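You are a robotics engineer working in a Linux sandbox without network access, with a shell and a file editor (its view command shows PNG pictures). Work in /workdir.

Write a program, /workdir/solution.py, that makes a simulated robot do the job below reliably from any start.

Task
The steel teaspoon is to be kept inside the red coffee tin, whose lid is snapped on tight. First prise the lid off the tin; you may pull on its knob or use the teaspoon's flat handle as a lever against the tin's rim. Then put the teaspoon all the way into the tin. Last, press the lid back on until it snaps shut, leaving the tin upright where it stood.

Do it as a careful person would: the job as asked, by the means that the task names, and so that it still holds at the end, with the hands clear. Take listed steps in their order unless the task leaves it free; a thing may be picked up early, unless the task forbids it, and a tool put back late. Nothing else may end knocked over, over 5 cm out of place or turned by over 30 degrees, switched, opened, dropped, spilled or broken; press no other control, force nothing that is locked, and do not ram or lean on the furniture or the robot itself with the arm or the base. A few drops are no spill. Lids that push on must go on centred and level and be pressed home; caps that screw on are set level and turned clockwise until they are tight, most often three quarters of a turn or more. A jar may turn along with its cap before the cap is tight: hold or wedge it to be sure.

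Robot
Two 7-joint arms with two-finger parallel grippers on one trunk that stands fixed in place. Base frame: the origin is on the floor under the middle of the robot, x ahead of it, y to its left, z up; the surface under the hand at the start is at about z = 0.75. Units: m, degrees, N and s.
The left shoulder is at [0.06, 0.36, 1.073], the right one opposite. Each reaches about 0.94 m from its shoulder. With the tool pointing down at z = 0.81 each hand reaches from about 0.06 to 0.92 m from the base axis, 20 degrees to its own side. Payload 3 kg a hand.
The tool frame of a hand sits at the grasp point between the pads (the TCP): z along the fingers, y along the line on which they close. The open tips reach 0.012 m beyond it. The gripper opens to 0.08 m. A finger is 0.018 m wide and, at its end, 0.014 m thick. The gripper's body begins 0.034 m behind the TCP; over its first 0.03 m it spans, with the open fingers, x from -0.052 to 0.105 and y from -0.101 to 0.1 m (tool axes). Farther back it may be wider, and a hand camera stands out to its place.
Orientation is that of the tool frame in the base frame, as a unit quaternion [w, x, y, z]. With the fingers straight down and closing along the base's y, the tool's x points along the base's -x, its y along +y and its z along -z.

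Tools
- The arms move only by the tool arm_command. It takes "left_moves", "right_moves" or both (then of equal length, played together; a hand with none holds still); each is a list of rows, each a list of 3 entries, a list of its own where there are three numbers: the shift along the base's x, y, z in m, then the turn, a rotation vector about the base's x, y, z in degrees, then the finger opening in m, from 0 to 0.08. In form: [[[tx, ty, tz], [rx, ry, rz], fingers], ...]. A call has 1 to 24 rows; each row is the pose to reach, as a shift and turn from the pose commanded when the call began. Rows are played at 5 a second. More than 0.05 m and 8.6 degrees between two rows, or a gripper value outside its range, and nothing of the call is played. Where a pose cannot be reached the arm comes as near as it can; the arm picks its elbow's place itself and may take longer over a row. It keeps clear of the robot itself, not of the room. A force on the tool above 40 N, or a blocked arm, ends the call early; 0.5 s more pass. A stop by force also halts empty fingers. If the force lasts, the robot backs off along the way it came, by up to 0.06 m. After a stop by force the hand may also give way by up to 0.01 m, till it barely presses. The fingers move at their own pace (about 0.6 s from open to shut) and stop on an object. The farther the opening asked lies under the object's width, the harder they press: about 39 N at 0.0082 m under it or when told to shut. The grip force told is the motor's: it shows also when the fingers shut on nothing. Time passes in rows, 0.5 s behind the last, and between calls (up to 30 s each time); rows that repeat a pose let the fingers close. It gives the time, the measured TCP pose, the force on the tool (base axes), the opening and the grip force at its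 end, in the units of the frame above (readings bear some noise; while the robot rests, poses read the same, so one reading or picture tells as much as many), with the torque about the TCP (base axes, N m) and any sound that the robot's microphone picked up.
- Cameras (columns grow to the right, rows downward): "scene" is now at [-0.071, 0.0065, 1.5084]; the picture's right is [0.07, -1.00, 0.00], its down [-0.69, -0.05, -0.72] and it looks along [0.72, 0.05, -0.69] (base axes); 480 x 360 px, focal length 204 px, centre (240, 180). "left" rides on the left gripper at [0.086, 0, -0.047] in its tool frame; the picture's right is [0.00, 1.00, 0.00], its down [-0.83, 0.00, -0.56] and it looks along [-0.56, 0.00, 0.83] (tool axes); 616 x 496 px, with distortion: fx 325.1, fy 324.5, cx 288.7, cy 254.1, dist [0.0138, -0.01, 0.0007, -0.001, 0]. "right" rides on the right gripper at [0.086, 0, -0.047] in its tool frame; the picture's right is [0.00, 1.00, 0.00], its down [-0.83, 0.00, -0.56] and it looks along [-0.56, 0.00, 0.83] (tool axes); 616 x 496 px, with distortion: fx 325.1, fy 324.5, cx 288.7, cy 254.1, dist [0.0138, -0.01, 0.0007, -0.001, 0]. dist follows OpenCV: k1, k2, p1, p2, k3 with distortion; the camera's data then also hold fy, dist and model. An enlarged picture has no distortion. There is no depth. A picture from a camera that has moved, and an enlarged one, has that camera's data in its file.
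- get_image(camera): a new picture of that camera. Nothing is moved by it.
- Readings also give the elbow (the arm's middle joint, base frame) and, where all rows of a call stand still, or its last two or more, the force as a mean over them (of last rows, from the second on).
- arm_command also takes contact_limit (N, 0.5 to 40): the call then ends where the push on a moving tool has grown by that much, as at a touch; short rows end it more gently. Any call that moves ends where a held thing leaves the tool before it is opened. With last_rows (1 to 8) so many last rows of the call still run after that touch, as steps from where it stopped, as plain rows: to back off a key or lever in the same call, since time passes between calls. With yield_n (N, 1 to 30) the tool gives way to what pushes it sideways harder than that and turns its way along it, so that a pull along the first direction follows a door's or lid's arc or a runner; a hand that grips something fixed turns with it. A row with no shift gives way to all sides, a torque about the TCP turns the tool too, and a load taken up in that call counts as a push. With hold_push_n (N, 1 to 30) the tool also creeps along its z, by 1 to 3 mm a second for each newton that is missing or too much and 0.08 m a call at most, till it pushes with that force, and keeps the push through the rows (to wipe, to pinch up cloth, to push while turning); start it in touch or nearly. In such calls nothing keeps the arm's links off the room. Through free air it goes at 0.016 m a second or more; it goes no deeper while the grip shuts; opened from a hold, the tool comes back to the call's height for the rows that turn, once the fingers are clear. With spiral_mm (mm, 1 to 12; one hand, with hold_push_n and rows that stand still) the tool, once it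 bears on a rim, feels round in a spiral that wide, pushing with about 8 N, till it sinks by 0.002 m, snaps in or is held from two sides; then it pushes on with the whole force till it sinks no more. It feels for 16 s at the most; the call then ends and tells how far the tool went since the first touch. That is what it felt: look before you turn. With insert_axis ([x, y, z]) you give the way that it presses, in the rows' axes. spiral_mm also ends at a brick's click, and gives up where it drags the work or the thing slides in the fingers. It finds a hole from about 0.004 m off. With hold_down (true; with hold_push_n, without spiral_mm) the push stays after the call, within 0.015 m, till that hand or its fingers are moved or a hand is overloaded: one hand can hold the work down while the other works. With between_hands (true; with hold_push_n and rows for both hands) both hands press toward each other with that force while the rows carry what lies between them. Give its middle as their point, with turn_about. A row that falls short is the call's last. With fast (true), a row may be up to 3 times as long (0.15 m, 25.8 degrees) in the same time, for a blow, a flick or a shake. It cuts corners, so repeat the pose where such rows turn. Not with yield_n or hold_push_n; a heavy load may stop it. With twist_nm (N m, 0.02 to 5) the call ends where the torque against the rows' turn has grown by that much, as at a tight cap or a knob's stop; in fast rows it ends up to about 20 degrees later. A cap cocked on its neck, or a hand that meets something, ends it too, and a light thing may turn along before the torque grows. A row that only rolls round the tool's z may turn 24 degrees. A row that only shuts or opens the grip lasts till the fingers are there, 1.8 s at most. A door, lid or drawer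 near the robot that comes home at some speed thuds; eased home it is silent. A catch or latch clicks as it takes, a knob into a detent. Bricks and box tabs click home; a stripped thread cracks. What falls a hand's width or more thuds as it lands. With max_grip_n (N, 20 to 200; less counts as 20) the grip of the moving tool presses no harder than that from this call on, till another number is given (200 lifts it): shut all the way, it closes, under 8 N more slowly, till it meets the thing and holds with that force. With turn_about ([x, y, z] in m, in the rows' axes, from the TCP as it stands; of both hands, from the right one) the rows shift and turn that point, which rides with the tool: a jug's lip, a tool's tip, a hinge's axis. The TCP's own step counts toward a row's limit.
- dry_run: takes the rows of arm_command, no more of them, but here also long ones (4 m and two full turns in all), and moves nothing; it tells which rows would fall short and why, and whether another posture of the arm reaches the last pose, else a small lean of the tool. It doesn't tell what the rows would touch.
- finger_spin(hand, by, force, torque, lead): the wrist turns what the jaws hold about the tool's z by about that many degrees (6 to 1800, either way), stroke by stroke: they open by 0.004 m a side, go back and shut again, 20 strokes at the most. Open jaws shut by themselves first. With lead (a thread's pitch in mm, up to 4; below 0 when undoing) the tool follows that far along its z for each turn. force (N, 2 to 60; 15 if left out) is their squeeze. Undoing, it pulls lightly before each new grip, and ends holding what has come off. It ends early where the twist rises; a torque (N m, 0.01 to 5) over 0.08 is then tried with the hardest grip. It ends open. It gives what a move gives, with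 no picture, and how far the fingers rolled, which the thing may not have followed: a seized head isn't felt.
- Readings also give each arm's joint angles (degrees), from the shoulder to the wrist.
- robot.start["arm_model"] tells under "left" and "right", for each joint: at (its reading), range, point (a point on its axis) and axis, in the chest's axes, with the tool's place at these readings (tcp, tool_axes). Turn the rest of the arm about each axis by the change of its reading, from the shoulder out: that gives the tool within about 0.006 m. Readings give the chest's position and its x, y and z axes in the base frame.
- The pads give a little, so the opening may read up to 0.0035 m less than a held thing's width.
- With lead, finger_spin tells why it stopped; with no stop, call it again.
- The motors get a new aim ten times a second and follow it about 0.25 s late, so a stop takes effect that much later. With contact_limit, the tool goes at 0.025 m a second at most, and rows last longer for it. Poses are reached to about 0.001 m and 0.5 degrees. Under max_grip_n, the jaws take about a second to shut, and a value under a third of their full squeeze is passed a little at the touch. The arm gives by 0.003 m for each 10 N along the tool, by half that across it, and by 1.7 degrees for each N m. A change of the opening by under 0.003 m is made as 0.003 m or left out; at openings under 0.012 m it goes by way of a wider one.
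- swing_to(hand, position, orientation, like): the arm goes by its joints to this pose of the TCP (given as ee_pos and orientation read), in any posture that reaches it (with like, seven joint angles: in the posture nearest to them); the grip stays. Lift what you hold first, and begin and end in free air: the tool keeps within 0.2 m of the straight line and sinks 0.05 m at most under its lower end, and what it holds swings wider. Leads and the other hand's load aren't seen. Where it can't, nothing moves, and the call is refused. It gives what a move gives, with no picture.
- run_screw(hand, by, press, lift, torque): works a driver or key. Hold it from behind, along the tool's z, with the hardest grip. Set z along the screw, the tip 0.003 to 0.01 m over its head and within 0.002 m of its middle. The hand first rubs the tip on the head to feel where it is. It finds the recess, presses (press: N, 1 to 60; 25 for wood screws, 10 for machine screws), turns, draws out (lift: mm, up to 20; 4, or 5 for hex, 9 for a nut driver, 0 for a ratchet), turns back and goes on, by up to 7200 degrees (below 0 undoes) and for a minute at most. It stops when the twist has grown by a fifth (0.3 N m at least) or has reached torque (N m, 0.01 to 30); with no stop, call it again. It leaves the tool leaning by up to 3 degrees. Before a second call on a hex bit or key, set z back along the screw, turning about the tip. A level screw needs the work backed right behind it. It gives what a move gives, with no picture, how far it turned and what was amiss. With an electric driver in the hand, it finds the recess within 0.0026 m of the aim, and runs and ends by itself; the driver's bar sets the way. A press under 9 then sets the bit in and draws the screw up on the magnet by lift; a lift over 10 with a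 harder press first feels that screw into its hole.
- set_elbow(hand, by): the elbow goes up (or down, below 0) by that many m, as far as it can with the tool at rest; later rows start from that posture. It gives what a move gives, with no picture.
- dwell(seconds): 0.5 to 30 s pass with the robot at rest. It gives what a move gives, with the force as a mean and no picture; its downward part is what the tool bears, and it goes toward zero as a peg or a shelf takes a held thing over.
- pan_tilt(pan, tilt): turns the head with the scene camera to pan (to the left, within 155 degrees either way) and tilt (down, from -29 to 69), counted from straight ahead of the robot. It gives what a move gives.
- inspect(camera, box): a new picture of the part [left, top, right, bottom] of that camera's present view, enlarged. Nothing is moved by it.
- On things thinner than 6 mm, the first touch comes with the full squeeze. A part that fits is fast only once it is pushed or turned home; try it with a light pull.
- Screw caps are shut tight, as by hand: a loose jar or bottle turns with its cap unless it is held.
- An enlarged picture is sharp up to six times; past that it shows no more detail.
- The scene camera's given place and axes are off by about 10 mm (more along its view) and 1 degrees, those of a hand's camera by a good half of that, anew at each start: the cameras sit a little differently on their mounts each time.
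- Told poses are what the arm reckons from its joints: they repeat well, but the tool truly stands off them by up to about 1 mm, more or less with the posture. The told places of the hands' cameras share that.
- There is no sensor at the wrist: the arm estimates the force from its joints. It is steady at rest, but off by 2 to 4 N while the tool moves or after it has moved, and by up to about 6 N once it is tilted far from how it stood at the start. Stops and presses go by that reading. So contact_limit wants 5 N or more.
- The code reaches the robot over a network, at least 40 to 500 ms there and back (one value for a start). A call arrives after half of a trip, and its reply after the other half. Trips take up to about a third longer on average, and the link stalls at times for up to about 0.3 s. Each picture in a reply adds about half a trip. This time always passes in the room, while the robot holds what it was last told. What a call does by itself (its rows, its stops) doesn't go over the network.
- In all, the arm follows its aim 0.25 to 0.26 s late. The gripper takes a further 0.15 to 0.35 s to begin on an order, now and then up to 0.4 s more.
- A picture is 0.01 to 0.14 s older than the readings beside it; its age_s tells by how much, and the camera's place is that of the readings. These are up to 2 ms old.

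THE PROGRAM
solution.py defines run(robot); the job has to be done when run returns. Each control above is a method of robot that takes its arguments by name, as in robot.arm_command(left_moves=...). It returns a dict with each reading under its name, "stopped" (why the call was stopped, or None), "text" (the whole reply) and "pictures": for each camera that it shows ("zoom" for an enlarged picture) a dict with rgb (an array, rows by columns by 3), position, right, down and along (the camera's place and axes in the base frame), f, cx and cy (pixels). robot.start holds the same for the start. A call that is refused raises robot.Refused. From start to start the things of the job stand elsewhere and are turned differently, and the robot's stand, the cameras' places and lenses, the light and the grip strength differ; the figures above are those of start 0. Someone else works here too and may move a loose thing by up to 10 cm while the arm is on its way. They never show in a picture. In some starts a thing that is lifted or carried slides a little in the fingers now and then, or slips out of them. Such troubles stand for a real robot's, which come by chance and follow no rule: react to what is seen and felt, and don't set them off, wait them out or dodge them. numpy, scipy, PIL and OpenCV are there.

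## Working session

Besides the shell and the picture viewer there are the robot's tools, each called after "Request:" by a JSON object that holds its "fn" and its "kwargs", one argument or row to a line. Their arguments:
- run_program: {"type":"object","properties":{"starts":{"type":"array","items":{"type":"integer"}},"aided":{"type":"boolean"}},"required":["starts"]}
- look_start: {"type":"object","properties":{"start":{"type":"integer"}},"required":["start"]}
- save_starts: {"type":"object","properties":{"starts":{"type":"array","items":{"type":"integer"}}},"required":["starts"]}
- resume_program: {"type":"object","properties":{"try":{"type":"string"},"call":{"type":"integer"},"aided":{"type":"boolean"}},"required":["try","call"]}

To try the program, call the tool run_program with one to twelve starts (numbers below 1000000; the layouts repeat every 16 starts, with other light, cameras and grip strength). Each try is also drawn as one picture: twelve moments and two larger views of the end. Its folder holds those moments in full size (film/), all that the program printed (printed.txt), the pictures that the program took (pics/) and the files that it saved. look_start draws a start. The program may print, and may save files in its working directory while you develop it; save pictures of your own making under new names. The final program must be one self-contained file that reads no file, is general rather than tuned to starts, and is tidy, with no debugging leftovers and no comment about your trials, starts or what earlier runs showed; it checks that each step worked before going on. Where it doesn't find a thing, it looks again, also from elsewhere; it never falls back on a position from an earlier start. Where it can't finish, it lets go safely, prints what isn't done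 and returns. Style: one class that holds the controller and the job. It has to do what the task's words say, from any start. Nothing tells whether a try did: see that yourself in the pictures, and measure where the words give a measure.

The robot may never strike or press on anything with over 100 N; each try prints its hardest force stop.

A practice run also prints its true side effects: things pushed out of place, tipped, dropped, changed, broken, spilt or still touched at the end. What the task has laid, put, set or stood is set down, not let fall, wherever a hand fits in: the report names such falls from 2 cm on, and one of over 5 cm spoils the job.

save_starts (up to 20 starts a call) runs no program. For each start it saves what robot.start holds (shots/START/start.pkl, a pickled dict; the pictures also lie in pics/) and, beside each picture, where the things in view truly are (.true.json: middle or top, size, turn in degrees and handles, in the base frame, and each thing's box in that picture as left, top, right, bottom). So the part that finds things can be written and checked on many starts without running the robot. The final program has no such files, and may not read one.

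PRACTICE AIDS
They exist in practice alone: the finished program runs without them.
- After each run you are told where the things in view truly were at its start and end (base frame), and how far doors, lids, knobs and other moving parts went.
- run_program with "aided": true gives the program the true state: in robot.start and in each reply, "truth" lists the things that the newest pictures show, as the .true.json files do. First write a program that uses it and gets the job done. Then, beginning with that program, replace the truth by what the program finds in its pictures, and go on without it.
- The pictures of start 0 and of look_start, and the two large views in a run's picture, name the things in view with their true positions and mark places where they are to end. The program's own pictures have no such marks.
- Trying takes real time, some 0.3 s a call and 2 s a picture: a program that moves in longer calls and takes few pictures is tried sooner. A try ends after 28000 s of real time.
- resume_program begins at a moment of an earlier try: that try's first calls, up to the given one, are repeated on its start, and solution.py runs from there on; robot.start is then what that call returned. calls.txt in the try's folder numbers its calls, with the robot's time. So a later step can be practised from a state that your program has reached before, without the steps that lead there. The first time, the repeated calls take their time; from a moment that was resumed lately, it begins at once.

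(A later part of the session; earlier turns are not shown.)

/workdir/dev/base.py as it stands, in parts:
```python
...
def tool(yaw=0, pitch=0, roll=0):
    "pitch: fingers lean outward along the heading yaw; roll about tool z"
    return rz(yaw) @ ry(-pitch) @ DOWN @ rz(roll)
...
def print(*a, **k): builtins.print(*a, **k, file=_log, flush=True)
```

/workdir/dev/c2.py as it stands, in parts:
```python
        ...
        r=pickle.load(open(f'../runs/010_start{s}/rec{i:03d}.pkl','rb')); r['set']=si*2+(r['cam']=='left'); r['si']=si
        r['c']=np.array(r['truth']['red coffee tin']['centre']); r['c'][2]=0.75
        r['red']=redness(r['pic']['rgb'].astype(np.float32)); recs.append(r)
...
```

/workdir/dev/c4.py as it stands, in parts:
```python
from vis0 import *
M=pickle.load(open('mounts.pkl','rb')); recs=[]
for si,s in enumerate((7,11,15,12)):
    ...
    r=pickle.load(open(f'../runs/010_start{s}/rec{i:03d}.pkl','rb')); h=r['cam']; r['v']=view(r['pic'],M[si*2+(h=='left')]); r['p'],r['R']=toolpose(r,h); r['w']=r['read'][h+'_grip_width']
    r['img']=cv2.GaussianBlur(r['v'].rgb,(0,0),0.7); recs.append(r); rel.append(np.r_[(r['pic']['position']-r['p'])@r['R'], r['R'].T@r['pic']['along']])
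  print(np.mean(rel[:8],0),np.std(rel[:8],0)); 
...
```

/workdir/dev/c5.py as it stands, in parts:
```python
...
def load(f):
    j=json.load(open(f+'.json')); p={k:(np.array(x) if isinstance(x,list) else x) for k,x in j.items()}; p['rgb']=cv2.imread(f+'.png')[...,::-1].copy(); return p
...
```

View /workdir/my/m.png

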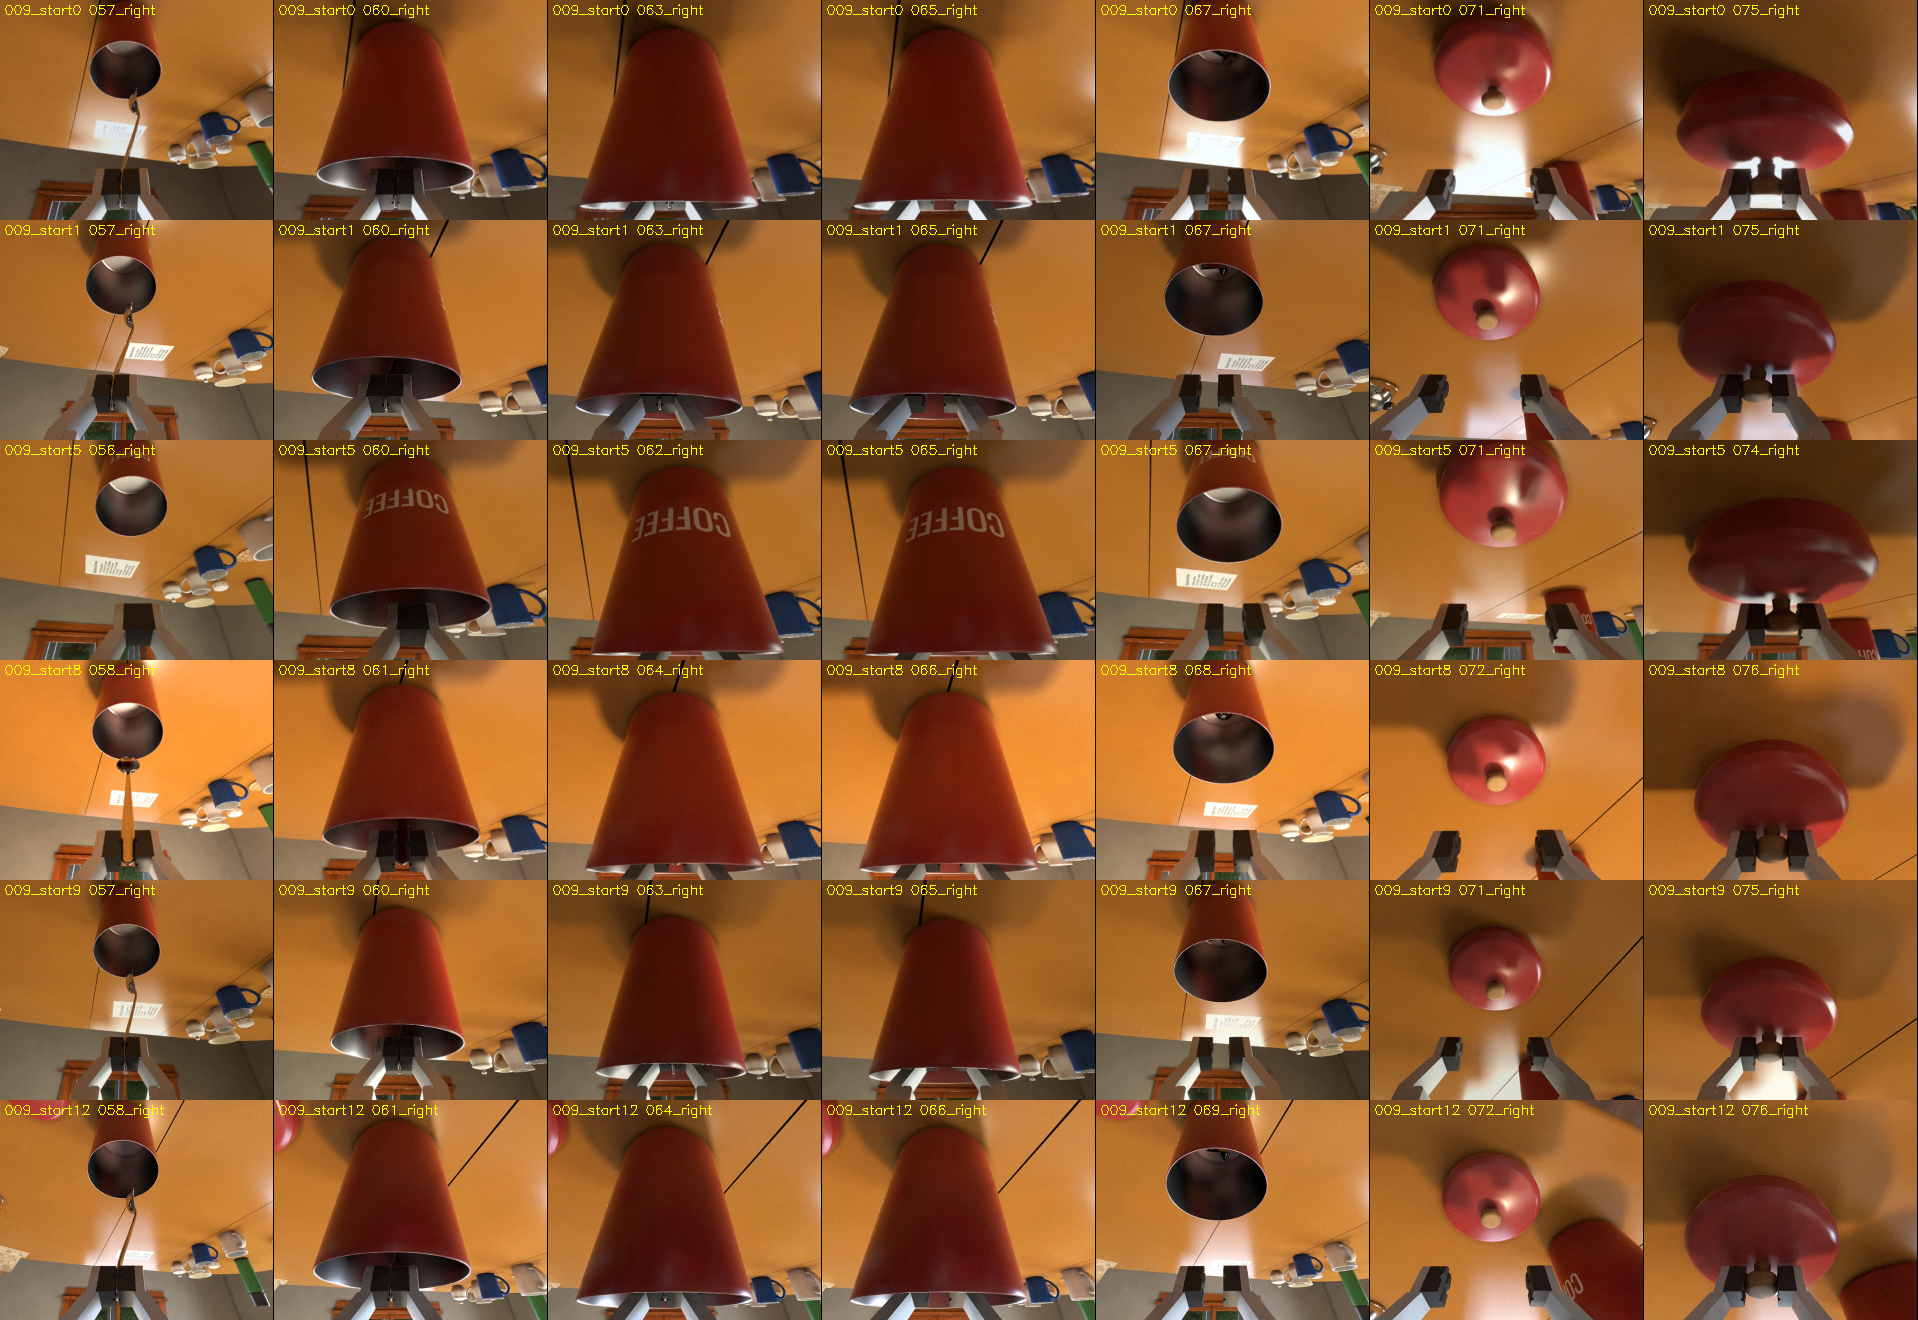

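```bash
mkdir -p /workdir/src && cd /workdir && cat > src/a_head.py <<'E'
"""Keep the teaspoon in the coffee tin: pull the lid off, put the spoon in, press the lid shut.

The right hand works the lid and lowers the spoon into the tin; the left hand picks the spoon up
and passes it over, handle first. Things are found by fitting their shapes to the hand cameras'
pictures. A step that goes wrong raises RuntimeError and is begun again from a fresh look.
Lengths are in m, angles in degrees.
"""

from itertools import product
from types import SimpleNamespace

import cv2
import numpy as np
from scipy.spatial.transform import Rotation

LEFT, RIGHT = "left", "right"
SIDE = {LEFT: 1.0, RIGHT: -1.0}
X, Y, UP = np.eye(3)
DOWN = np.diag([-1.0, 1.0, -1.0])  # the tool pointing down, its camera toward the robot
TABLE = 0.75
WORK_AREA = np.array([[0.40, -0.65], [1.05, 0.65]])

# Round parts as (radius, height) profiles. The lid's heights count from the edge of its skirt.
TIN_RADIUS, TIN_HEIGHT, LID_RADIUS = 0.0526, 0.135, 0.0547
PROFILES = {
    "tin": [(0.0498, 0.0), (0.0518, 0.0006), (TIN_RADIUS, 0.002), (TIN_RADIUS, TIN_HEIGHT)],
    "mouth": [(TIN_RADIUS, TIN_HEIGHT)],
    "lid": [(LID_RADIUS, 0.0), (LID_RADIUS, 0.0168), (0.0512, 0.0206), (0.035, 0.0245), (0.015, 0.026)],
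    "knob": [(0.005, 0.031), (0.0105, 0.0363), (0.0105, 0.0422), (0.007, 0.044)],
}
SEAT = 0.121  # height of the shut lid over the tin's foot
KNOB_GRIP, KNOB_TOP = 0.0425, 0.044

# The lying spoon as (place along it toward the bowl, half width, height); the last rows are the bowl.
SPOON = np.array([
    (-66, 4.3, 2.5), (-58, 4.4, 2.2), (-50, 4.4, 2.2), (-40, 4.0, 3.5), (-30, 3.6, 5.5),
    (-20, 3.0, 7.5), (-10, 2.6, 9.7), (0, 2.2, 11.5), (10, 2.0, 13.3), (19, 2.0, 14.5),
    (30, 9.0, 11.0), (37, 13.0, 11.0), (45, 14.3, 11.0), (55, 13.0, 11.0), (63, 9.5, 11.0),
    (67, 5.5, 11.0)]) / 1000
BOWL_ROWS, SPOON_END = 6, 0.07

# One finger in the tool frame, y counted from its pad: sharp edges, and corners that enclose it.
FINGER_EDGES = np.array([
    [(8, 2, 9.4), (8, 12, 9.4)], [(9, 13.8, 6), (9, 13.8, -5)], [(9, 16.5, -9), (10.5, 24.2, -22)],
    [(-9, 1, -6.4), (-9, 6, -6.4)], [(9, 8.9, 6), (9, 8.9, -5)]]) / 1000
FINGER_HULL = np.array([(x, y, z) for x in (-11, 11) for y, z in (
    (-1.5, 12), (15.5, 12), (27.5, -22), (27.5, -36), (6, -36), (-1.5, -8))]) / 1000


def unit(vector):
    return vector / np.linalg.norm(vector, axis=-1, keepdims=True)


def wrap(angle):
    return (angle + 180) % 360 - 180


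def bearing(angle):
    """The level unit vector, or vectors, at this angle from the base's x."""
    angle = np.radians(angle)
    return np.stack([np.cos(angle), np.sin(angle), 0 * angle], -1)


def heading(vector):
    return np.degrees(np.arctan2(vector[1], vector[0]))


def angle_between(a, b):
    return np.degrees(np.arctan2(np.linalg.norm(np.cross(a, b)), a @ b))


def apart(a, b):
    """Distance as seen from above."""
    return np.linalg.norm((a - b)[..., :2], axis=-1)


def at_height(point, z):
    return np.array([point[0], point[1], z])


def turn(vector):
    return Rotation.from_rotvec(vector, degrees=True).as_matrix()


def turn_vector(a, b):
    """The shortest rotation, as a vector, that takes the direction a to b."""
    axis = np.cross(a, b)
    return angle_between(a, b) * (unit(axis) if axis.any() else X)


def attitude(spin, lean=0.0):
    """The tool's axes: fingers down, leaning away from the camera's side, spun about the vertical."""
    return turn(spin * UP) @ turn(-lean * Y) @ DOWN


def lathe(part, origin, axis=UP):
    """Points on the surface of a round part."""
    profile = np.array(PROFILES[part])
    rings = profile[:, :1, None] * bearing(np.arange(0, 360, 3.0)) + profile[:, 1:, None] * UP
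    return origin + rings.reshape(-1, 3) @ turn(turn_vector(UP, axis)).T


def sample(image, pixels):
    """The image's values at these pixels; NaN outside it."""
    flat = pixels.reshape(-1, 2).astype(np.float32)
    grid = np.resize(flat, (len(flat) // 1024 + 1, 1024, 2))
    values = cv2.remap(image, grid, None, cv2.INTER_LINEAR, borderValue=(np.nan,) * 4)
    return values.reshape(grid.size // 2, -1)[:len(flat)].reshape(pixels.shape[:-1] + image.shape[2:])


def depth_in(polygon, pixels):
    """How many pixels inside the polygon these points lie; negative outside."""
    return np.array([cv2.pointPolygonTest(polygon, pixel, True) for pixel in map(tuple, pixels.tolist())])


E
cat > src/c_vision.py <<'E'
    # ------------------------------------------------------------------ cameras

    def develop(self, hand, picture):
        """Bundle a hand camera's picture with the hand's pose and the colour maps used on it."""
        rgb = cv2.GaussianBlur(picture["rgb"].astype(np.float32), (0, 0), 0.8)
        r, g, b = rgb.transpose(2, 0, 1)
        return SimpleNamespace(
            hand=hand, tool=self.pose(hand), width=self.width(hand), rgb=rgb,
            red=(r - 2 * g + np.minimum(r, b)) / (r + g + b + 15),
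            tone=np.dstack([(r - b) / (r + b + 10), 0.35 * np.log(r + g + b + 20)]),
            position=np.array(picture["position"]),
            axes=np.column_stack([picture["right"], picture["down"], picture["along"]]),
            focal=np.array([picture["f"], picture.get("fy", picture["f"])]),
            centre=np.array([picture["cx"], picture["cy"]]) - 0.5,
            dist=np.array(picture.get("dist", np.zeros(5))))

    def camera(self, shot):
        """The camera's place and axes, corrected for how it sits on its mount."""
        mount = self.mount[shot.hand]
        return shot.position + shot.axes @ mount[:3], shot.axes @ turn(mount[3:])

    def project(self, shot, points):
        place, axes = self.camera(shot)
        seen = (points - place) @ axes
        x, y = np.moveaxis(seen[..., :2] / np.maximum(seen[..., 2:], 0.005), -1, 0)
        k1, k2, p1, p2, k3 = shot.dist
        square = np.minimum(x * x + y * y, 2.5)
        radial = 1 + square * (k1 + square * (k2 + square * k3))
        return shot.centre + shot.focal * np.stack([
            x * radial + 2 * p1 * x * y + p2 * (square + 2 * x * x),
            y * radial + 2 * p2 * x * y + p1 * (square + 2 * y * y)], -1)

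    def point_under(self, shot, pixel, z):
        """The point at height z that this pixel shows."""
        place, axes = self.camera(shot)
        ray = axes @ np.append((pixel - shot.centre) / shot.focal, 1)
        return place + ray * (z - place[2]) / min(ray[2], -1e-3)

    def polygon(self, shot, points):
        return cv2.convexHull(self.project(shot, points).clip(-5000, 5000).astype(np.float32))

    @staticmethod
    def on_fingers(shot, points):
        """Base-frame places, on either finger, of points given for one of them."""
        points = points + shot.width / 2 * Y
        return shot.tool[0] + np.stack([points, points * [1, -1, 1]]) @ shot.tool[1].T

    def hide_fingers(self, shot):
        for finger in self.on_fingers(shot, FINGER_HULL):
            cover = np.zeros(shot.red.shape, np.uint8)
            cv2.fillConvexPoly(cover, self.polygon(shot, finger).astype(np.int32), 1)
            shot.red[cover > 0] = shot.tone[cover > 0] = np.nan
        return shot

    # ------------------------------------------------------------------ fitting shapes to edges

    def finger_edges(self, shot):
        """Points on the fingers' edges, and the edges' normals in the picture."""
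        ends = self.on_fingers(shot, FINGER_EDGES).reshape(-1, 2, 3)
        points = np.linspace(ends[:, 0], ends[:, 1], 8, axis=1)
        normals = unit(np.gradient(self.project(shot, points), axis=1)[..., ::-1] * [1, -1])
        return points.reshape(-1, 3), normals.reshape(-1, 2)

    def silhouette(self, shot, points):
        """Evenly spread points on a convex part's outline, with outward normals in the picture."""
        pixels = self.project(shot, points)
        corners = cv2.convexHull(pixels.astype(np.float32), returnPoints=False).ravel()
        corners = np.append(corners, corners[0])
        way = np.append(0, np.linalg.norm(np.diff(pixels[corners], axis=0), axis=1).cumsum())
        stops = np.linspace(0, way[-1], int(np.clip(way[-1] / 5, 16, 240)), endpoint=False)
        points = np.column_stack([np.interp(stops, way, column) for column in points[corners].T])
        pixels = self.project(shot, points)
        return points, unit((np.roll(pixels, -1, 0) - np.roll(pixels, 1, 0))[:, ::-1] * [1, -1] + 1e-9)

    def parts(self, shot, tin, lid):
        """Surface points of the parts that this picture can show, by name."""
        parts = {}
        if tin is not None:
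            parts.update(tin=lathe("tin", tin), mouth=lathe("mouth", tin))
        if lid is not None:
            parts["lid"] = lathe("lid", *lid)
            if (self.camera(shot)[0] - lid[0]) @ lid[1] > KNOB_TOP:
                parts["knob"] = lathe("knob", *lid)
        return parts

    def outlines(self, shot, tin, lid):
        """Yield each part's border between red and not red, with normals that point out of the red."""
        parts = self.parts(shot, tin, lid)
        polygons = {name: self.polygon(shot, points) for name, points in parts.items()}
        for name, points in parts.items():
            points, normals = self.silhouette(shot, points)
            pixels = self.project(shot, points)
            parent = {"mouth": "tin", "knob": "lid"}.get(name)
            keep = depth_in(polygons[parent], pixels) > 3 if parent else np.full(len(points), True)
            if name == "knob":
                keep &= (points - lid[0]) @ lid[1] > PROFILES["knob"][1][1] - 0.0005
            else:
                for other in polygons.keys() - {name, parent} - ({"mouth"} if name == "lid" else set()):
                    keep &= depth_in(polygons[other], pixels) < -3
            yield name, points[keep], normals[keep] * (-1 if parent else 1)

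    def edge_gaps(self, shot, name, points, normals, reach):
        """Pixels along each normal to the sharpest edge within reach; NaN where there is none."""
        steps = np.arange(-reach - 1, reach + 1.1, 0.25)
        pixels = self.project(shot, points)[:, None] + steps[:, None] * normals[:, None]
        values = sample(shot.rgb if name == "fingers" else shot.red, pixels)
        fall = values[:, :-8] - values[:, 8:]
        fall = np.nan_to_num(np.linalg.norm(fall, axis=-1) / 250 if name == "fingers" else fall)
        best = fall.argmax(1)
        found = (fall.max(1) > 0.04) & (best > 0) & (best < fall.shape[1] - 1)
        return np.where(found, steps[4:-4][best], np.nan)

    def fit(self, shots, tin=None, lid=None, reaches=(12, 8, 5, 3, 3, 2),
            tin_play=0.0, lid_play=0.0, lid_tilt=0.0, mount=False):
        """Move the tin, the lid and the camera's mount, each by about its play, onto the pictured edges.

        The lid moves along with the tin, and by its own play besides. Returns the tin and the lid.
        """
        hand = shots[0].hand
        play = np.repeat([tin_play, 0, lid_play, lid_tilt, 0.008 * mount, 0.6 * mount], [2, 1, 3, 3, 3, 3])
        moved = np.append(np.zeros(9), self.mount[hand])
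        for reach in reaches:
            rows, gaps = [], []
            for shot in shots:
                place, axes = self.camera(shot)
                fingers = [("fingers", *self.finger_edges(shot))] if mount else []
                for name, points, normals in [*self.outlines(shot, tin, lid), *fingers]:
                    nudged = self.project(shot, points[:, None] + 1e-5 * np.eye(3))
                    slope = np.einsum("nij,nj->ni", nudged - self.project(shot, points)[:, None], normals) / 1e-5
                    row = np.zeros((len(points), 15))
                    row[:, :3] = slope * (name != "fingers")
                    if name in ("lid", "knob"):
                        row[:, 3:9] = np.hstack([slope, np.radians(np.cross(points - lid[0], slope))])
                    row[:, 9:] = -np.hstack([slope @ axes, np.radians(np.cross(points - place, slope) @ axes)])
                    rows.append(row * play)
                    gaps.append(self.edge_gaps(shot, name, points, normals, reach))
            rows, gaps = np.vstack(rows), np.concatenate(gaps)
            rows, gaps = rows[np.isfinite(gaps)], gaps[np.isfinite(gaps)]
            step = np.zeros(15)
            for _ in range(6):
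                weights = 0.3 / (1 + ((gaps - rows @ step) / (0.3 * reach)) ** 2)
                step = np.linalg.solve((rows.T * weights) @ rows + np.eye(15),
                                       (rows.T * weights) @ gaps - moved / np.maximum(play, 1e-9) * (play > 0))
            step *= play
            moved += step
            self.mount[hand] = moved[9:].copy()
            if tin is not None:
                tin = tin + step[:3]
            if lid is not None:
                lid = lid[0] + step[:3] + step[3:6], turn(step[6:9]) @ lid[1]
        return tin, lid

    def calibrate(self, shots):
        """Find how a hand's camera sits on its mount, from where its pictures show the fingers."""
        shifts = np.array(list(product(np.arange(-12, 13, 1.0), np.arange(-12, 13, 1.0), np.arange(-24, 25, 2.0)))) / 1000
        sharpness = np.zeros(len(shifts))
        for shot in shots:
            points, normals = self.finger_edges(shot)
            pixels = self.project(shot, points[::2] - (shifts @ shot.axes.T)[:, None])
            grey = cv2.GaussianBlur(np.log(shot.rgb + 15), (0, 0), 1.0)
            jump = sample(grey, pixels + 2.5 * normals[::2]) - sample(grey, pixels - 2.5 * normals[::2])
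            sharpness += np.nan_to_num(np.linalg.norm(jump, axis=-1)).clip(0, 0.7).mean(1)
        self.mount[shots[0].hand] = np.append(shifts[sharpness.argmax()], np.zeros(3))
        self.fit(shots, reaches=(5, 4, 3, 3, 2.5), mount=True)

E
cat > dev/off.py <<'E'
"offline helpers"
import sys, pickle, json, glob, time
import numpy as np, cv2
np.set_printoptions(precision=4, suppress=True, linewidth=170)
from scipy.spatial.transform import Rotation as Rot
def build():
    fs = sorted(glob.glob('/workdir/src/*.py')); src = ''
    for f in fs:
        t = open(f).read()
        if f.endswith('c_vision.py') and 'class ' not in src: src += 'class TinJob:\n'
        src += t
    import types; m = types.ModuleType('sol'); exec(compile(src, 'sol', 'exec'), m.__dict__); return m
M = build()
class Off(M.TinJob):
    def __init__(s):
        s.mount = {'left': np.zeros(6), 'right': np.zeros(6)}; s.reading = None; s.tin = None; s.lid = None; s.views = []
    def pose(s, h):
        q = s.reading[h + '_orientation']; return np.array(s.reading[h + '_ee_pos']), Rot.from_quat([q[1], q[2], q[3], q[0]]).as_matrix()
    def width(s, h): return s.reading[h + '_grip_width']
    def rec(s, f):
        r = pickle.load(open(f, 'rb')); s.reading = r['read']; sh = s.develop(r['cam'], r['pic']); sh.truth = r['truth']; return sh
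    def start(s, n, h):
        S = pickle.load(open(f'/workdir/shots/{n}/start.pkl', 'rb')); s.reading = S; sh = s.develop(h, S['pictures'][h])
        sh.truth = {o['name']: o for o in json.load(open(f'/workdir/shots/{n}/pics/000_scene.true.json'))['things']}; return sh
def bgr(sh): return sh.rgb[..., ::-1].clip(0, 255).astype(np.uint8).copy()
def dots(im, uv, col=(0, 255, 0)):
    for u in uv.reshape(-1, 2):
        if np.abs(u).max() < 3000: cv2.circle(im, (int(round(u[0])), int(round(u[1]))), 1, col, -1)
def mont(ims, cols, w=None, out='/workdir/my/m.png'):
    if w: ims = [cv2.resize(i, (w, int(i.shape[0] * w / i.shape[1])), interpolation=cv2.INTER_AREA) for i in ims]
    ims = list(ims)
    while len(ims) % cols: ims.append(np.zeros_like(ims[0]))
    cv2.imwrite(out, np.vstack([np.hstack(ims[i:i + cols]) for i in range(0, len(ims), cols)]))
E
cat > dev/t1.py <<'E'
from off import *
MM=pickle.load(open('mounts.pkl','rb')); MM[:,3:]=np.degrees(MM[:,3:]); K=np.array([1000]*3+[1]*3)
for si,s in enumerate((7,11,15,12)):
    for hi,h in enumerate(('right','left')):
        o=Off(); sh=[o.rec(f'../runs/010_start{s}/rec{i+8*hi:03d}.pkl') for i in range(1,9)]
        if si==0 and hi==0: print([x.width for x in sh])
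        t=time.time(); o.calibrate([sh[5],sh[6]]); a=o.mount[h].copy(); t=time.time()-t
        c=np.array(sh[0].truth['red coffee tin']['centre']); c[2]=0.75
        tin,lid=o.fit([o.hide_fingers(x) for x in (sh[0],sh[3],sh[5],sh[6])],c+[0.003,-0.002,0],(c+[0.003,-0.002,0.121],M.UP),tin_play=0.05,mount=True)
        print(s,h,f'{t:.1f}s ref',(MM[si*2+hi]*K).round(1),'fing err',((a-MM[si*2+hi])*K).round(1),'joint err',((o.mount[h]-MM[si*2+hi])*K).round(1),((tin-c)*1000).round(1)[:2])
ims=[]
for n in range(16):
    for h in ('left','right'):
        o=Off(); sh=o.start(n,h); o.calibrate([sh]); im=bgr(sh); dots(im,o.project(sh,o.finger_edges(sh)[0])); 
        for f in o.on_fingers(sh,M.FINGER_HULL): cv2.polylines(im,[o.polygon(sh,f).astype(np.int32)],True,(255,255,0))
        cv2.putText(im,f'{n}{h[0]} '+str((o.mount[h]*K).round(0)),(150,335),0,.5,(255,255,255)); ims.append(im[320:])
mont(ims,4,480)
E
cd dev && python3 t1.py
```

```text
[0.0799, 0.04, 0.0, 0.0799, 0.0205, 0.0605, 0.0, 0.0799]
7 right 0.2s ref [-1.2 -2.2 -7.  -0.2  0.5 -0.2] fing err [ 2.6 -0.4  0.3 -0.2 -1.1  0.7] joint err [ 0.4  0.4  0.4  0.  -0.2  0.1] [0.9 0.4]
7 left 0.1s ref [  0.1   1.5 -11.5  -0.2  -0.3   0.4] fing err [ 0.4  1.3  2.4 -0.3  0.1 -0.2] joint err [-1.4  1.6  0.4  0.3  0.5 -0.3] [1.  1.4]
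11 right 0.1s ref [-1.4 -2.3  6.1 -0.5  0.3 -0.5] fing err [ 2.2  0.7 -0.   0.3 -0.8  0.4] joint err [ 1.3  0.4  0.   0.1 -0.3  0.2] [1.  0.1]
11 left 0.1s ref [ 3.  -1.2 -2.6 -0.8 -0.   0.1] fing err [ 0.4  2.8  2.2  0.6 -0.5  0.3] joint err [-2.5  0.7  0.3  0.2  0.6 -0.4] [0.8 0.8]
15 right 0.1s ref [-4.8 -1.  16.8 -0.4  0.2 -0.4] fing err [ -4.3 -12.  -31.1   0.3  -0.3   0.5] joint err [ -5.3 -13.4 -28.8  -0.5   0.5   0.6] [-1.1 -4.3]
15 left 0.1s ref [-4.1  2.6 -4.3 -0.2  0.   0. ] fing err [-2.4  1.   2.2  0.1  0.7 -0.5] joint err [-1.9 -0.2  0.4 -0.   0.4 -0.4] [0.2 0.6]
12 right 0.1s ref [6.4 1.2 1.8 0.6 0.2 0.3] fing err [ 1.3 -1.   0.8 -0.7 -0.6  0.2] joint err [-0.3  0.1 -0.1  0.   0.2 -0.2] [0.6 0.5]
12 left 0.1s ref [ 2.7  1.9 -9.  -0.4 -0.7  1. ] fing err [-4.8  0.2  1.2 -0.   1.4 -1. ] joint err [-2.1 -0.3  0.2 -0.1  0.6 -0.5] [ 1.5 -0.2]
```

View /workdir/my/m.png

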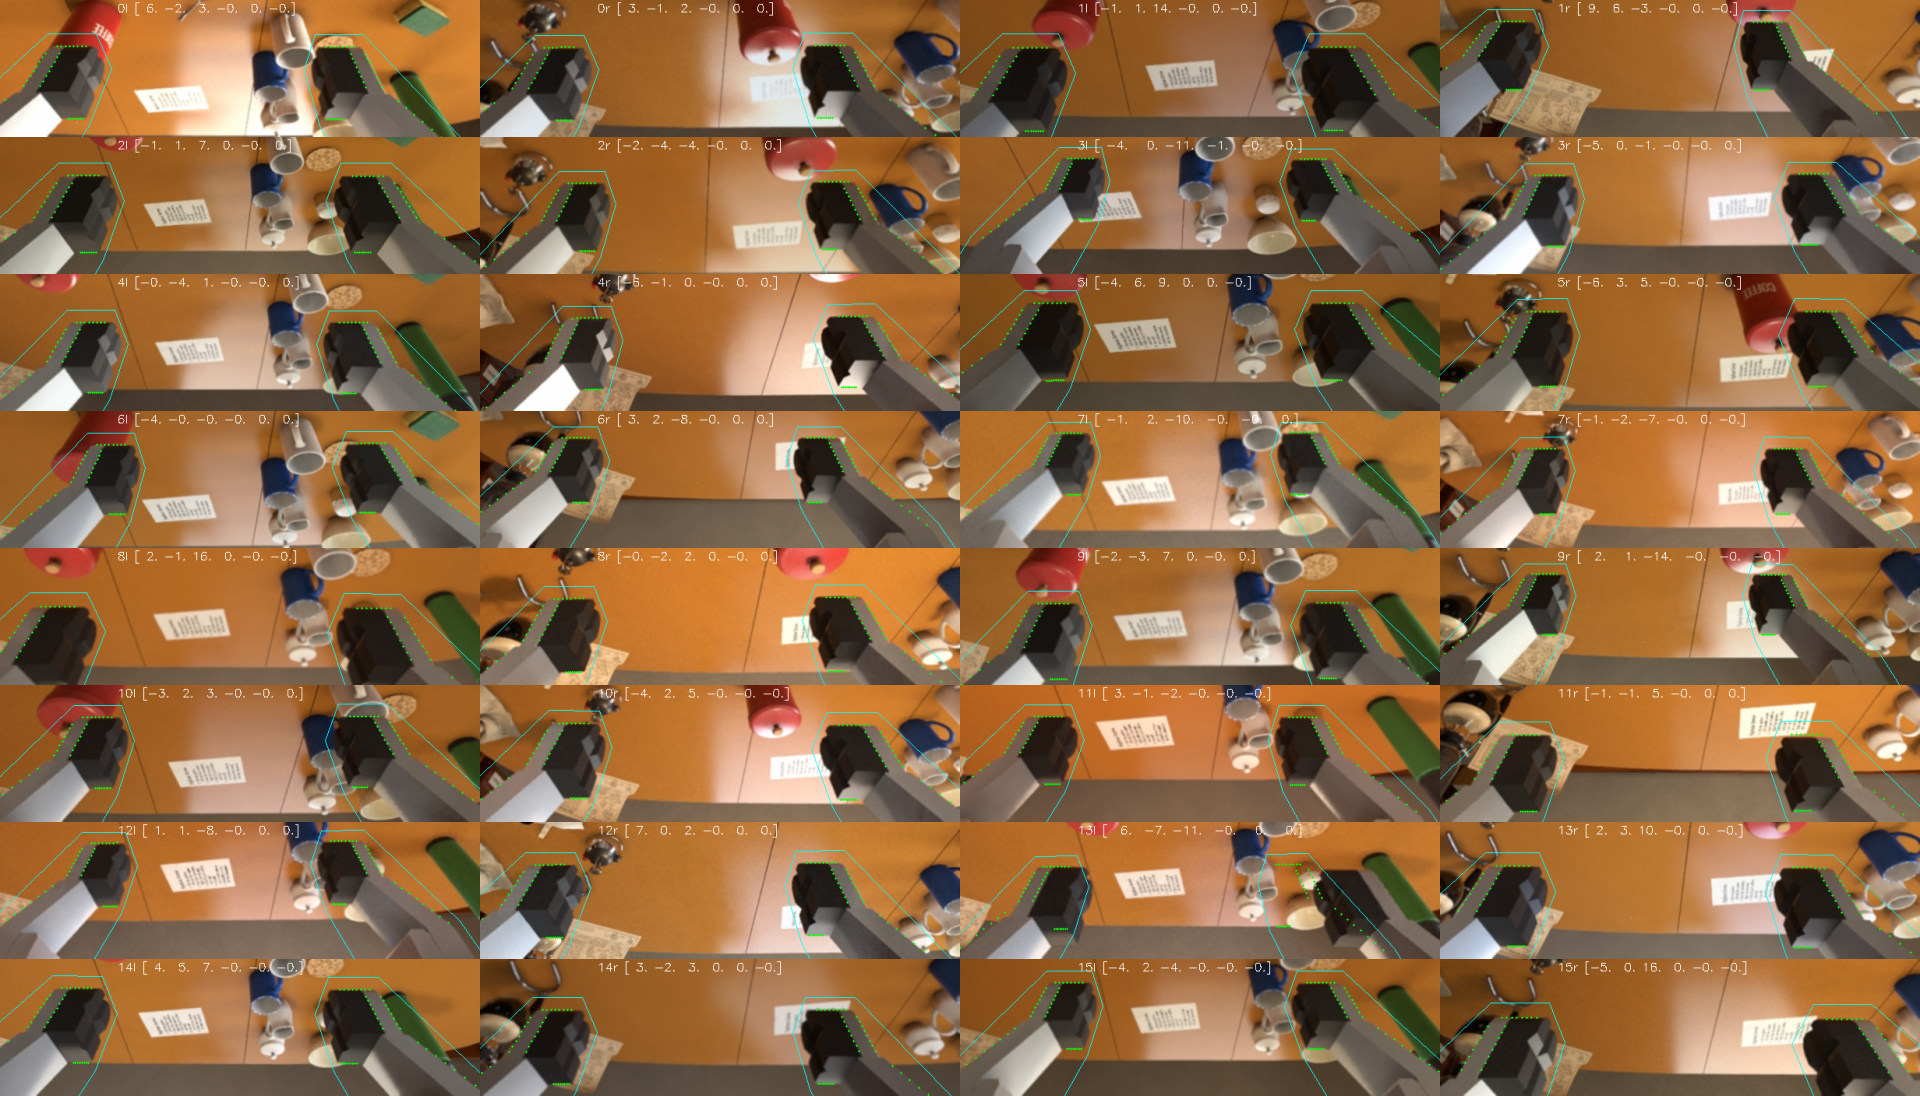

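```bash
cd /workdir && python3 - <<'E'
import re
p='src/a_head.py'; s=open(p).read()
s=s.replace('''    [(8, 2, 9.4), (8, 12, 9.4)], [(9, 13.8, 6), (9, 13.8, -5)], [(9, 16.5, -9), (10.5, 24.2, -22)],
    [(-9, 1, -6.4), (-9, 6, -6.4)], [(9, 8.9, 6), (9, 8.9, -5)]]) / 1000''','''    [(8, 2, 9.4), (8, 12, 9.4)], [(9, 13.8, 6), (9, 13.8, -5)], [(9, 16.5, -9), (10.5, 24.2, -22)],
    [(-9, 6, -6.4), (-9, 1, -6.4)], [(9, 8.9, 6), (9, 8.9, -5)]]) / 1000''')
open(p,'w').write(s)
p='src/c_vision.py'; s=open(p).read()
s=s.replace('''width=self.width(hand), rgb=rgb,''','''width=self.width(hand), rgb=rgb, dark=-r / 400,''')
s=s.replace('''        """Points on the fingers' edges, and the edges' normals in the picture."""
        ends = self.on_fingers(shot, FINGER_EDGES).reshape(-1, 2, 3)
        points = np.linspace(ends[:, 0], ends[:, 1], 8, axis=1)
''','''        """Points on the fingers' edges, with normals in the picture that point to the lighter side."""
        finger, mirrored = self.on_fingers(shot, FINGER_EDGES)
        ends = np.concatenate([finger, mirrored[:, ::-1]])
        points = np.linspace(ends[:, 0], ends[:, 1], 5, axis=1)
''')
s=s.replace('''        return shot.tool[0] + np.stack''','''        return shot.tool[0] + np.stack''')
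s=s.replace('''        values = sample(shot.rgb if name == "fingers" else shot.red, pixels)
        fall = values[:, :-8] - values[:, 8:]
        fall = np.nan_to_num(np.linalg.norm(fall, axis=-1) / 250 if name == "fingers" else fall)
''','''        values = sample(shot.dark if name == "fingers" else shot.red, pixels)
        fall = np.nan_to_num(values[:, :-8] - values[:, 8:])
''')
s=s.replace('''            pixels = self.project(shot, points[::2] - (shifts @ shot.axes.T)[:, None])
            grey = cv2.GaussianBlur(np.log(shot.rgb + 15), (0, 0), 1.0)
            jump = sample(grey, pixels + 2.5 * normals[::2]) - sample(grey, pixels - 2.5 * normals[::2])
            sharpness += np.nan_to_num(np.linalg.norm(jump, axis=-1)).clip(0, 0.7).mean(1)
''','''            pixels = self.project(shot, points - (shifts @ shot.axes.T)[:, None])
            light = np.log(0.04 - shot.dark)
            jump = sample(light, pixels + 3 * normals) - sample(light, pixels - 3 * normals)
            sharpness += np.nan_to_num(jump).clip(-0.3, 0.7).mean(1)
''')
open(p,'w').write(s)
E
cd dev; sed -i 's/o.calibrate(\[sh\[5\],sh\[6\]\])/o.calibrate([sh[0],sh[1]])/; s/for x in (sh\[0\],sh\[3\],sh\[5\],sh\[6\])/for x in (sh[0],sh[1],sh[4],sh[5])/' t1.py; cat e6.py | head -30; python3 t1.py
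```

```text
def run(robot):
    d = Dev(robot); Z = np.array([0, 0, 1.0])
    d.tell('scene'); print(robot.get_image(camera='right').keys())
    c = np.array(d.T('tin')['centre']); c[2] = 0
    def views(h, yaws):
        for yaw, pitch, dist, g in yaws:
            hd = heading(h, c); R = tool(hd + yaw, pitch); look = R @ [-0.56, 0, 0.83]
            d.go(**{h: (c + 0.87 * Z - dist * look - R @ [0.086, 0, -0.047], R, g)}, hold=2); d.rec(h, 'cal')
    V = [(0, 0, 0.3, 0.08), (-50, 0, 0.23, 0.04), (-50, 25, 0.23, 0.0), (0, 30, 0.23, 0.08), (45, 20, 0.23, 0.02), (45, -5, 0.25, 0.06), (0, -15, 0.25, 0.0), (0, 0, 0.35, 0.08)]
    d.go(left=([0.45, 0.35, 1.15],))
    views('right', V)
    d.go(right=([0.45, -0.35, 1.15], tool(0)))
    views('left', [(-a, b, e, g) for a, b, e, g in V])
    d.go(left=([0.45, 0.35, 1.15], tool(0)))
    hd = heading('right', c); R = tool(hd, 0)
    for off in ([0.002, 0], [0, 0.003], [-0.004, 0], [0, -0.006]):
        d.tell('right'); c = np.array(d.T('tin')['centre']); c[2] = 0
        d.go(right=(c + 0.98 * Z, R, 0.05))
        d.go(right=(c + 0.9135 * Z, R, 0.05), step=0.02)
        d.go(right=(None, None, 0.0), hold=4, tag='grip')
        o = np.r_[off, 0]
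        d.go(right=(c + 0.95 * Z,), step=0.01)
        d.go(right=(c + o + 0.95 * Z,), step=0.01); d.rec('right', 'hover'); d.tell('right'); print('OFF', off)
        d.go(right=(c + o + 0.905 * Z,), step=0.003, contact_limit=12, tag='press'); d.tell('right')
        if d.pose('right')[0][2] > 0.917:
            d.go(right=(c + 0.94 * Z,), step=0.01); d.tell('right')
            e = np.array(d.T('tin')['centre']) - d.T('lid')['centre']; e[2] = 0; c = c + e
            d.go(right=(c + 0.94 * Z,), step=0.01)
            d.go(right=(c + 0.905 * Z,), step=0.003, contact_limit=12, tag='press2'); d.tell('right')
        d.go(right=(None, None, 0.05), hold=3); d.tell('right')
[0.0799, 0.04, 0.0, 0.0799, 0.0205, 0.0605, 0.0, 0.0799]
7 right 0.2s ref [-1.2 -2.2 -7.  -0.2  0.5 -0.2] fing err [-0.1  0.4  0.5 -0.1 -0.1  0. ] joint err [-0.1  0.6  0.2  0.1 -0.   0. ] [0.4 0.4]
7 left 0.1s ref [  0.1   1.5 -11.5  -0.2  -0.3   0.4] fing err [-1.6  0.5  1.5 -0.2  0.4 -0.3] joint err [-0.9  0.6  0.4  0.1  0.2 -0.2] [0.2 0.9]
11 right 0.1s ref [-1.4 -2.3  6.1 -0.5  0.3 -0.5] fing err [-0.   0.6 -0.7  0.3  0.  -0.1] joint err [ 0.3  0.1 -0.5  0.  -0.1 -0.1] [ 1.  -0.1]
11 left 0.1s ref [ 3.  -1.2 -2.6 -0.8 -0.   0.1] fing err [-0.   0.9 -0.2  0.6  0.1  0.2] joint err [-0.6  0.9  1.1  0.1  0.1  0.2] [1.  0.2]
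15 right 0.1s ref [-4.8 -1.  16.8 -0.4  0.2 -0.4] fing err [-0.1  1.3 -1.1  0.5 -0.3  0.2] joint err [ 0.6  1.4 -0.2  0.3 -0.3  0.2] [ 0.9 -0. ]
15 left 0.1s ref [-4.1  2.6 -4.3 -0.2  0.   0. ] fing err [ 1.1 -0.2  0.9 -0.  -0.4  0.2] joint err [ 1.1 -0.2  0.1  0.  -0.3  0.4] [0.  0.8]
12 right 0.1s ref [6.4 1.2 1.8 0.6 0.2 0.3] fing err [-0.6 -0.7 -0.1 -0.5  0.2 -0.4] joint err [-0.5  0.1 -0.2  0.1  0.2 -0.3] [0.4 0.4]
12 left 0.1s ref [ 2.7  1.9 -9.  -0.4 -0.7  1. ] fing err [-1.3  0.1  0.5  0.   0.8 -0.6] joint err [-0.6 -0.8 -0.6 -0.2  0.2 -0.3] [ 1.1 -0.2]
```

View /workdir/my/m.png

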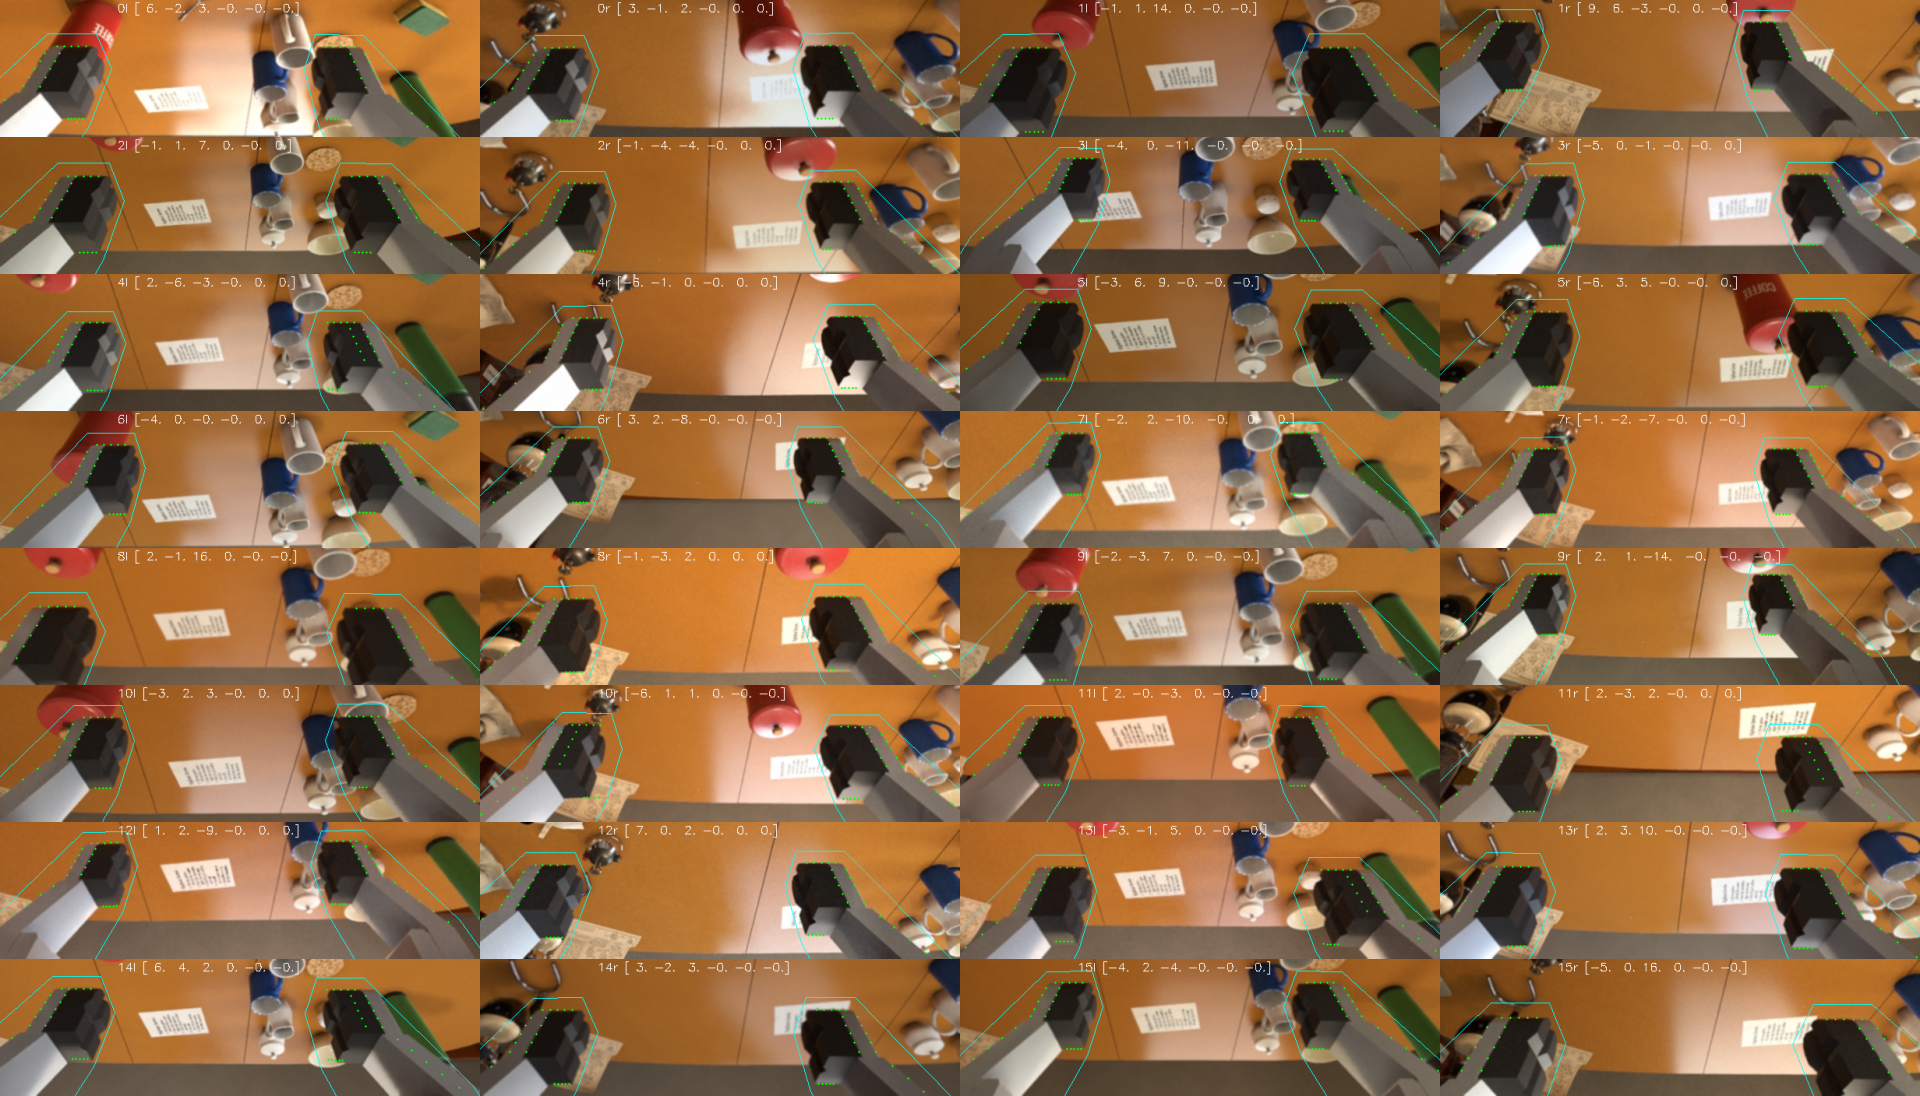

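```bash
cd /workdir && python3 - <<'E'
p='src/a_head.py'; s=open(p).read()
s=s.replace('''FINGER_HULL =''','''PAD_SPOTS = np.array([(9, 7.3, 6), (9, 7.3, 1), (9, 7.3, -4), (8, 3, 8), (8, 7, 8), (-9, 2, -4.5), (-9, 5, -4.5)]) / 1000
PAD_BORDERS = np.array([(0, 3.2, 0)] * 3 + [(0, 0, 3.2)] * 2 + [(0, 0, -4)] * 2) / 1000
FINGER_HULL =''')
open(p,'w').write(s)
p='src/c_vision.py'; s=open(p).read()
a=s.index('        sharpness = np.zeros(len(shifts))'); b=s.index('        self.fit(shots, reaches=(5, 4')
s=s[:a]+'''        contrast = np.zeros(len(shifts))
        for shot in shots:
            points = self.on_fingers(shot, np.stack([PAD_SPOTS, PAD_SPOTS + PAD_BORDERS]))
            pixels = self.project(shot, points - (shifts @ shot.axes.T)[:, None, None, None])
            pad, border = np.moveaxis(sample(np.log(0.04 - shot.dark), pixels), 2, 0)
            black = np.log(0.04 - np.percentile(shot.dark, 99))
            contrast += np.nan_to_num((border - pad).clip(0, 0.6) - 0.7 * (pad - black).clip(0.3, 1), nan=-0.3).mean((1, 2))
        self.mount[shots[0].hand] = np.append(shifts[contrast.argmax()], np.zeros(3))
'''+s[b:]
open(p,'w').write(s)
E
cd dev; python3 t1.py
```

```text
[0.0799, 0.04, 0.0, 0.0799, 0.0205, 0.0605, 0.0, 0.0799]
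7 right 0.1s ref [-1.2 -2.2 -7.  -0.2  0.5 -0.2] fing err [-0.2  0.4  0.5 -0.1 -0.   0. ] joint err [-0.2  0.6  0.2  0.1 -0.   0. ] [0.4 0.5]
7 left 0.1s ref [  0.1   1.5 -11.5  -0.2  -0.3   0.4] fing err [-1.6  0.5  1.4 -0.2  0.4 -0.3] joint err [-0.9  0.6  0.4  0.1  0.2 -0.1] [0.2 0.9]
11 right 0.1s ref [-1.4 -2.3  6.1 -0.5  0.3 -0.5] fing err [-0.   0.6 -0.7  0.3  0.  -0.1] joint err [ 0.3  0.1 -0.5  0.  -0.1 -0.1] [ 1.  -0.1]
11 left 0.1s ref [ 3.  -1.2 -2.6 -0.8 -0.   0.1] fing err [-0.4  1.5  0.9  0.7 -0.   0.3] joint err [-0.6  0.9  1.1  0.1  0.2  0.1] [1.  0.2]
15 right 0.1s ref [-4.8 -1.  16.8 -0.4  0.2 -0.4] fing err [-1.9  0.1 -3.9  0.5 -0.4  0.2] joint err [ 0.   1.9  0.2  0.4 -0.2  0.2] [ 0.9 -0. ]
15 left 0.1s ref [-4.1  2.6 -4.3 -0.2  0.   0. ] fing err [ 1.1 -0.2  0.8 -0.  -0.4  0.2] joint err [ 1.1 -0.2  0.1  0.  -0.3  0.4] [0.  0.8]
12 right 0.1s ref [6.4 1.2 1.8 0.6 0.2 0.3] fing err [-0.6 -0.7 -0.1 -0.5  0.2 -0.4] joint err [-0.4  0.1 -0.2  0.1  0.2 -0.3] [0.4 0.3]
12 left 0.1s ref [ 2.7  1.9 -9.  -0.4 -0.7  1. ] fing err [-1.3  0.1  0.4  0.1  0.8 -0.6] joint err [-0.7 -0.8 -0.6 -0.2  0.2 -0.3] [ 1.1 -0.2]
```

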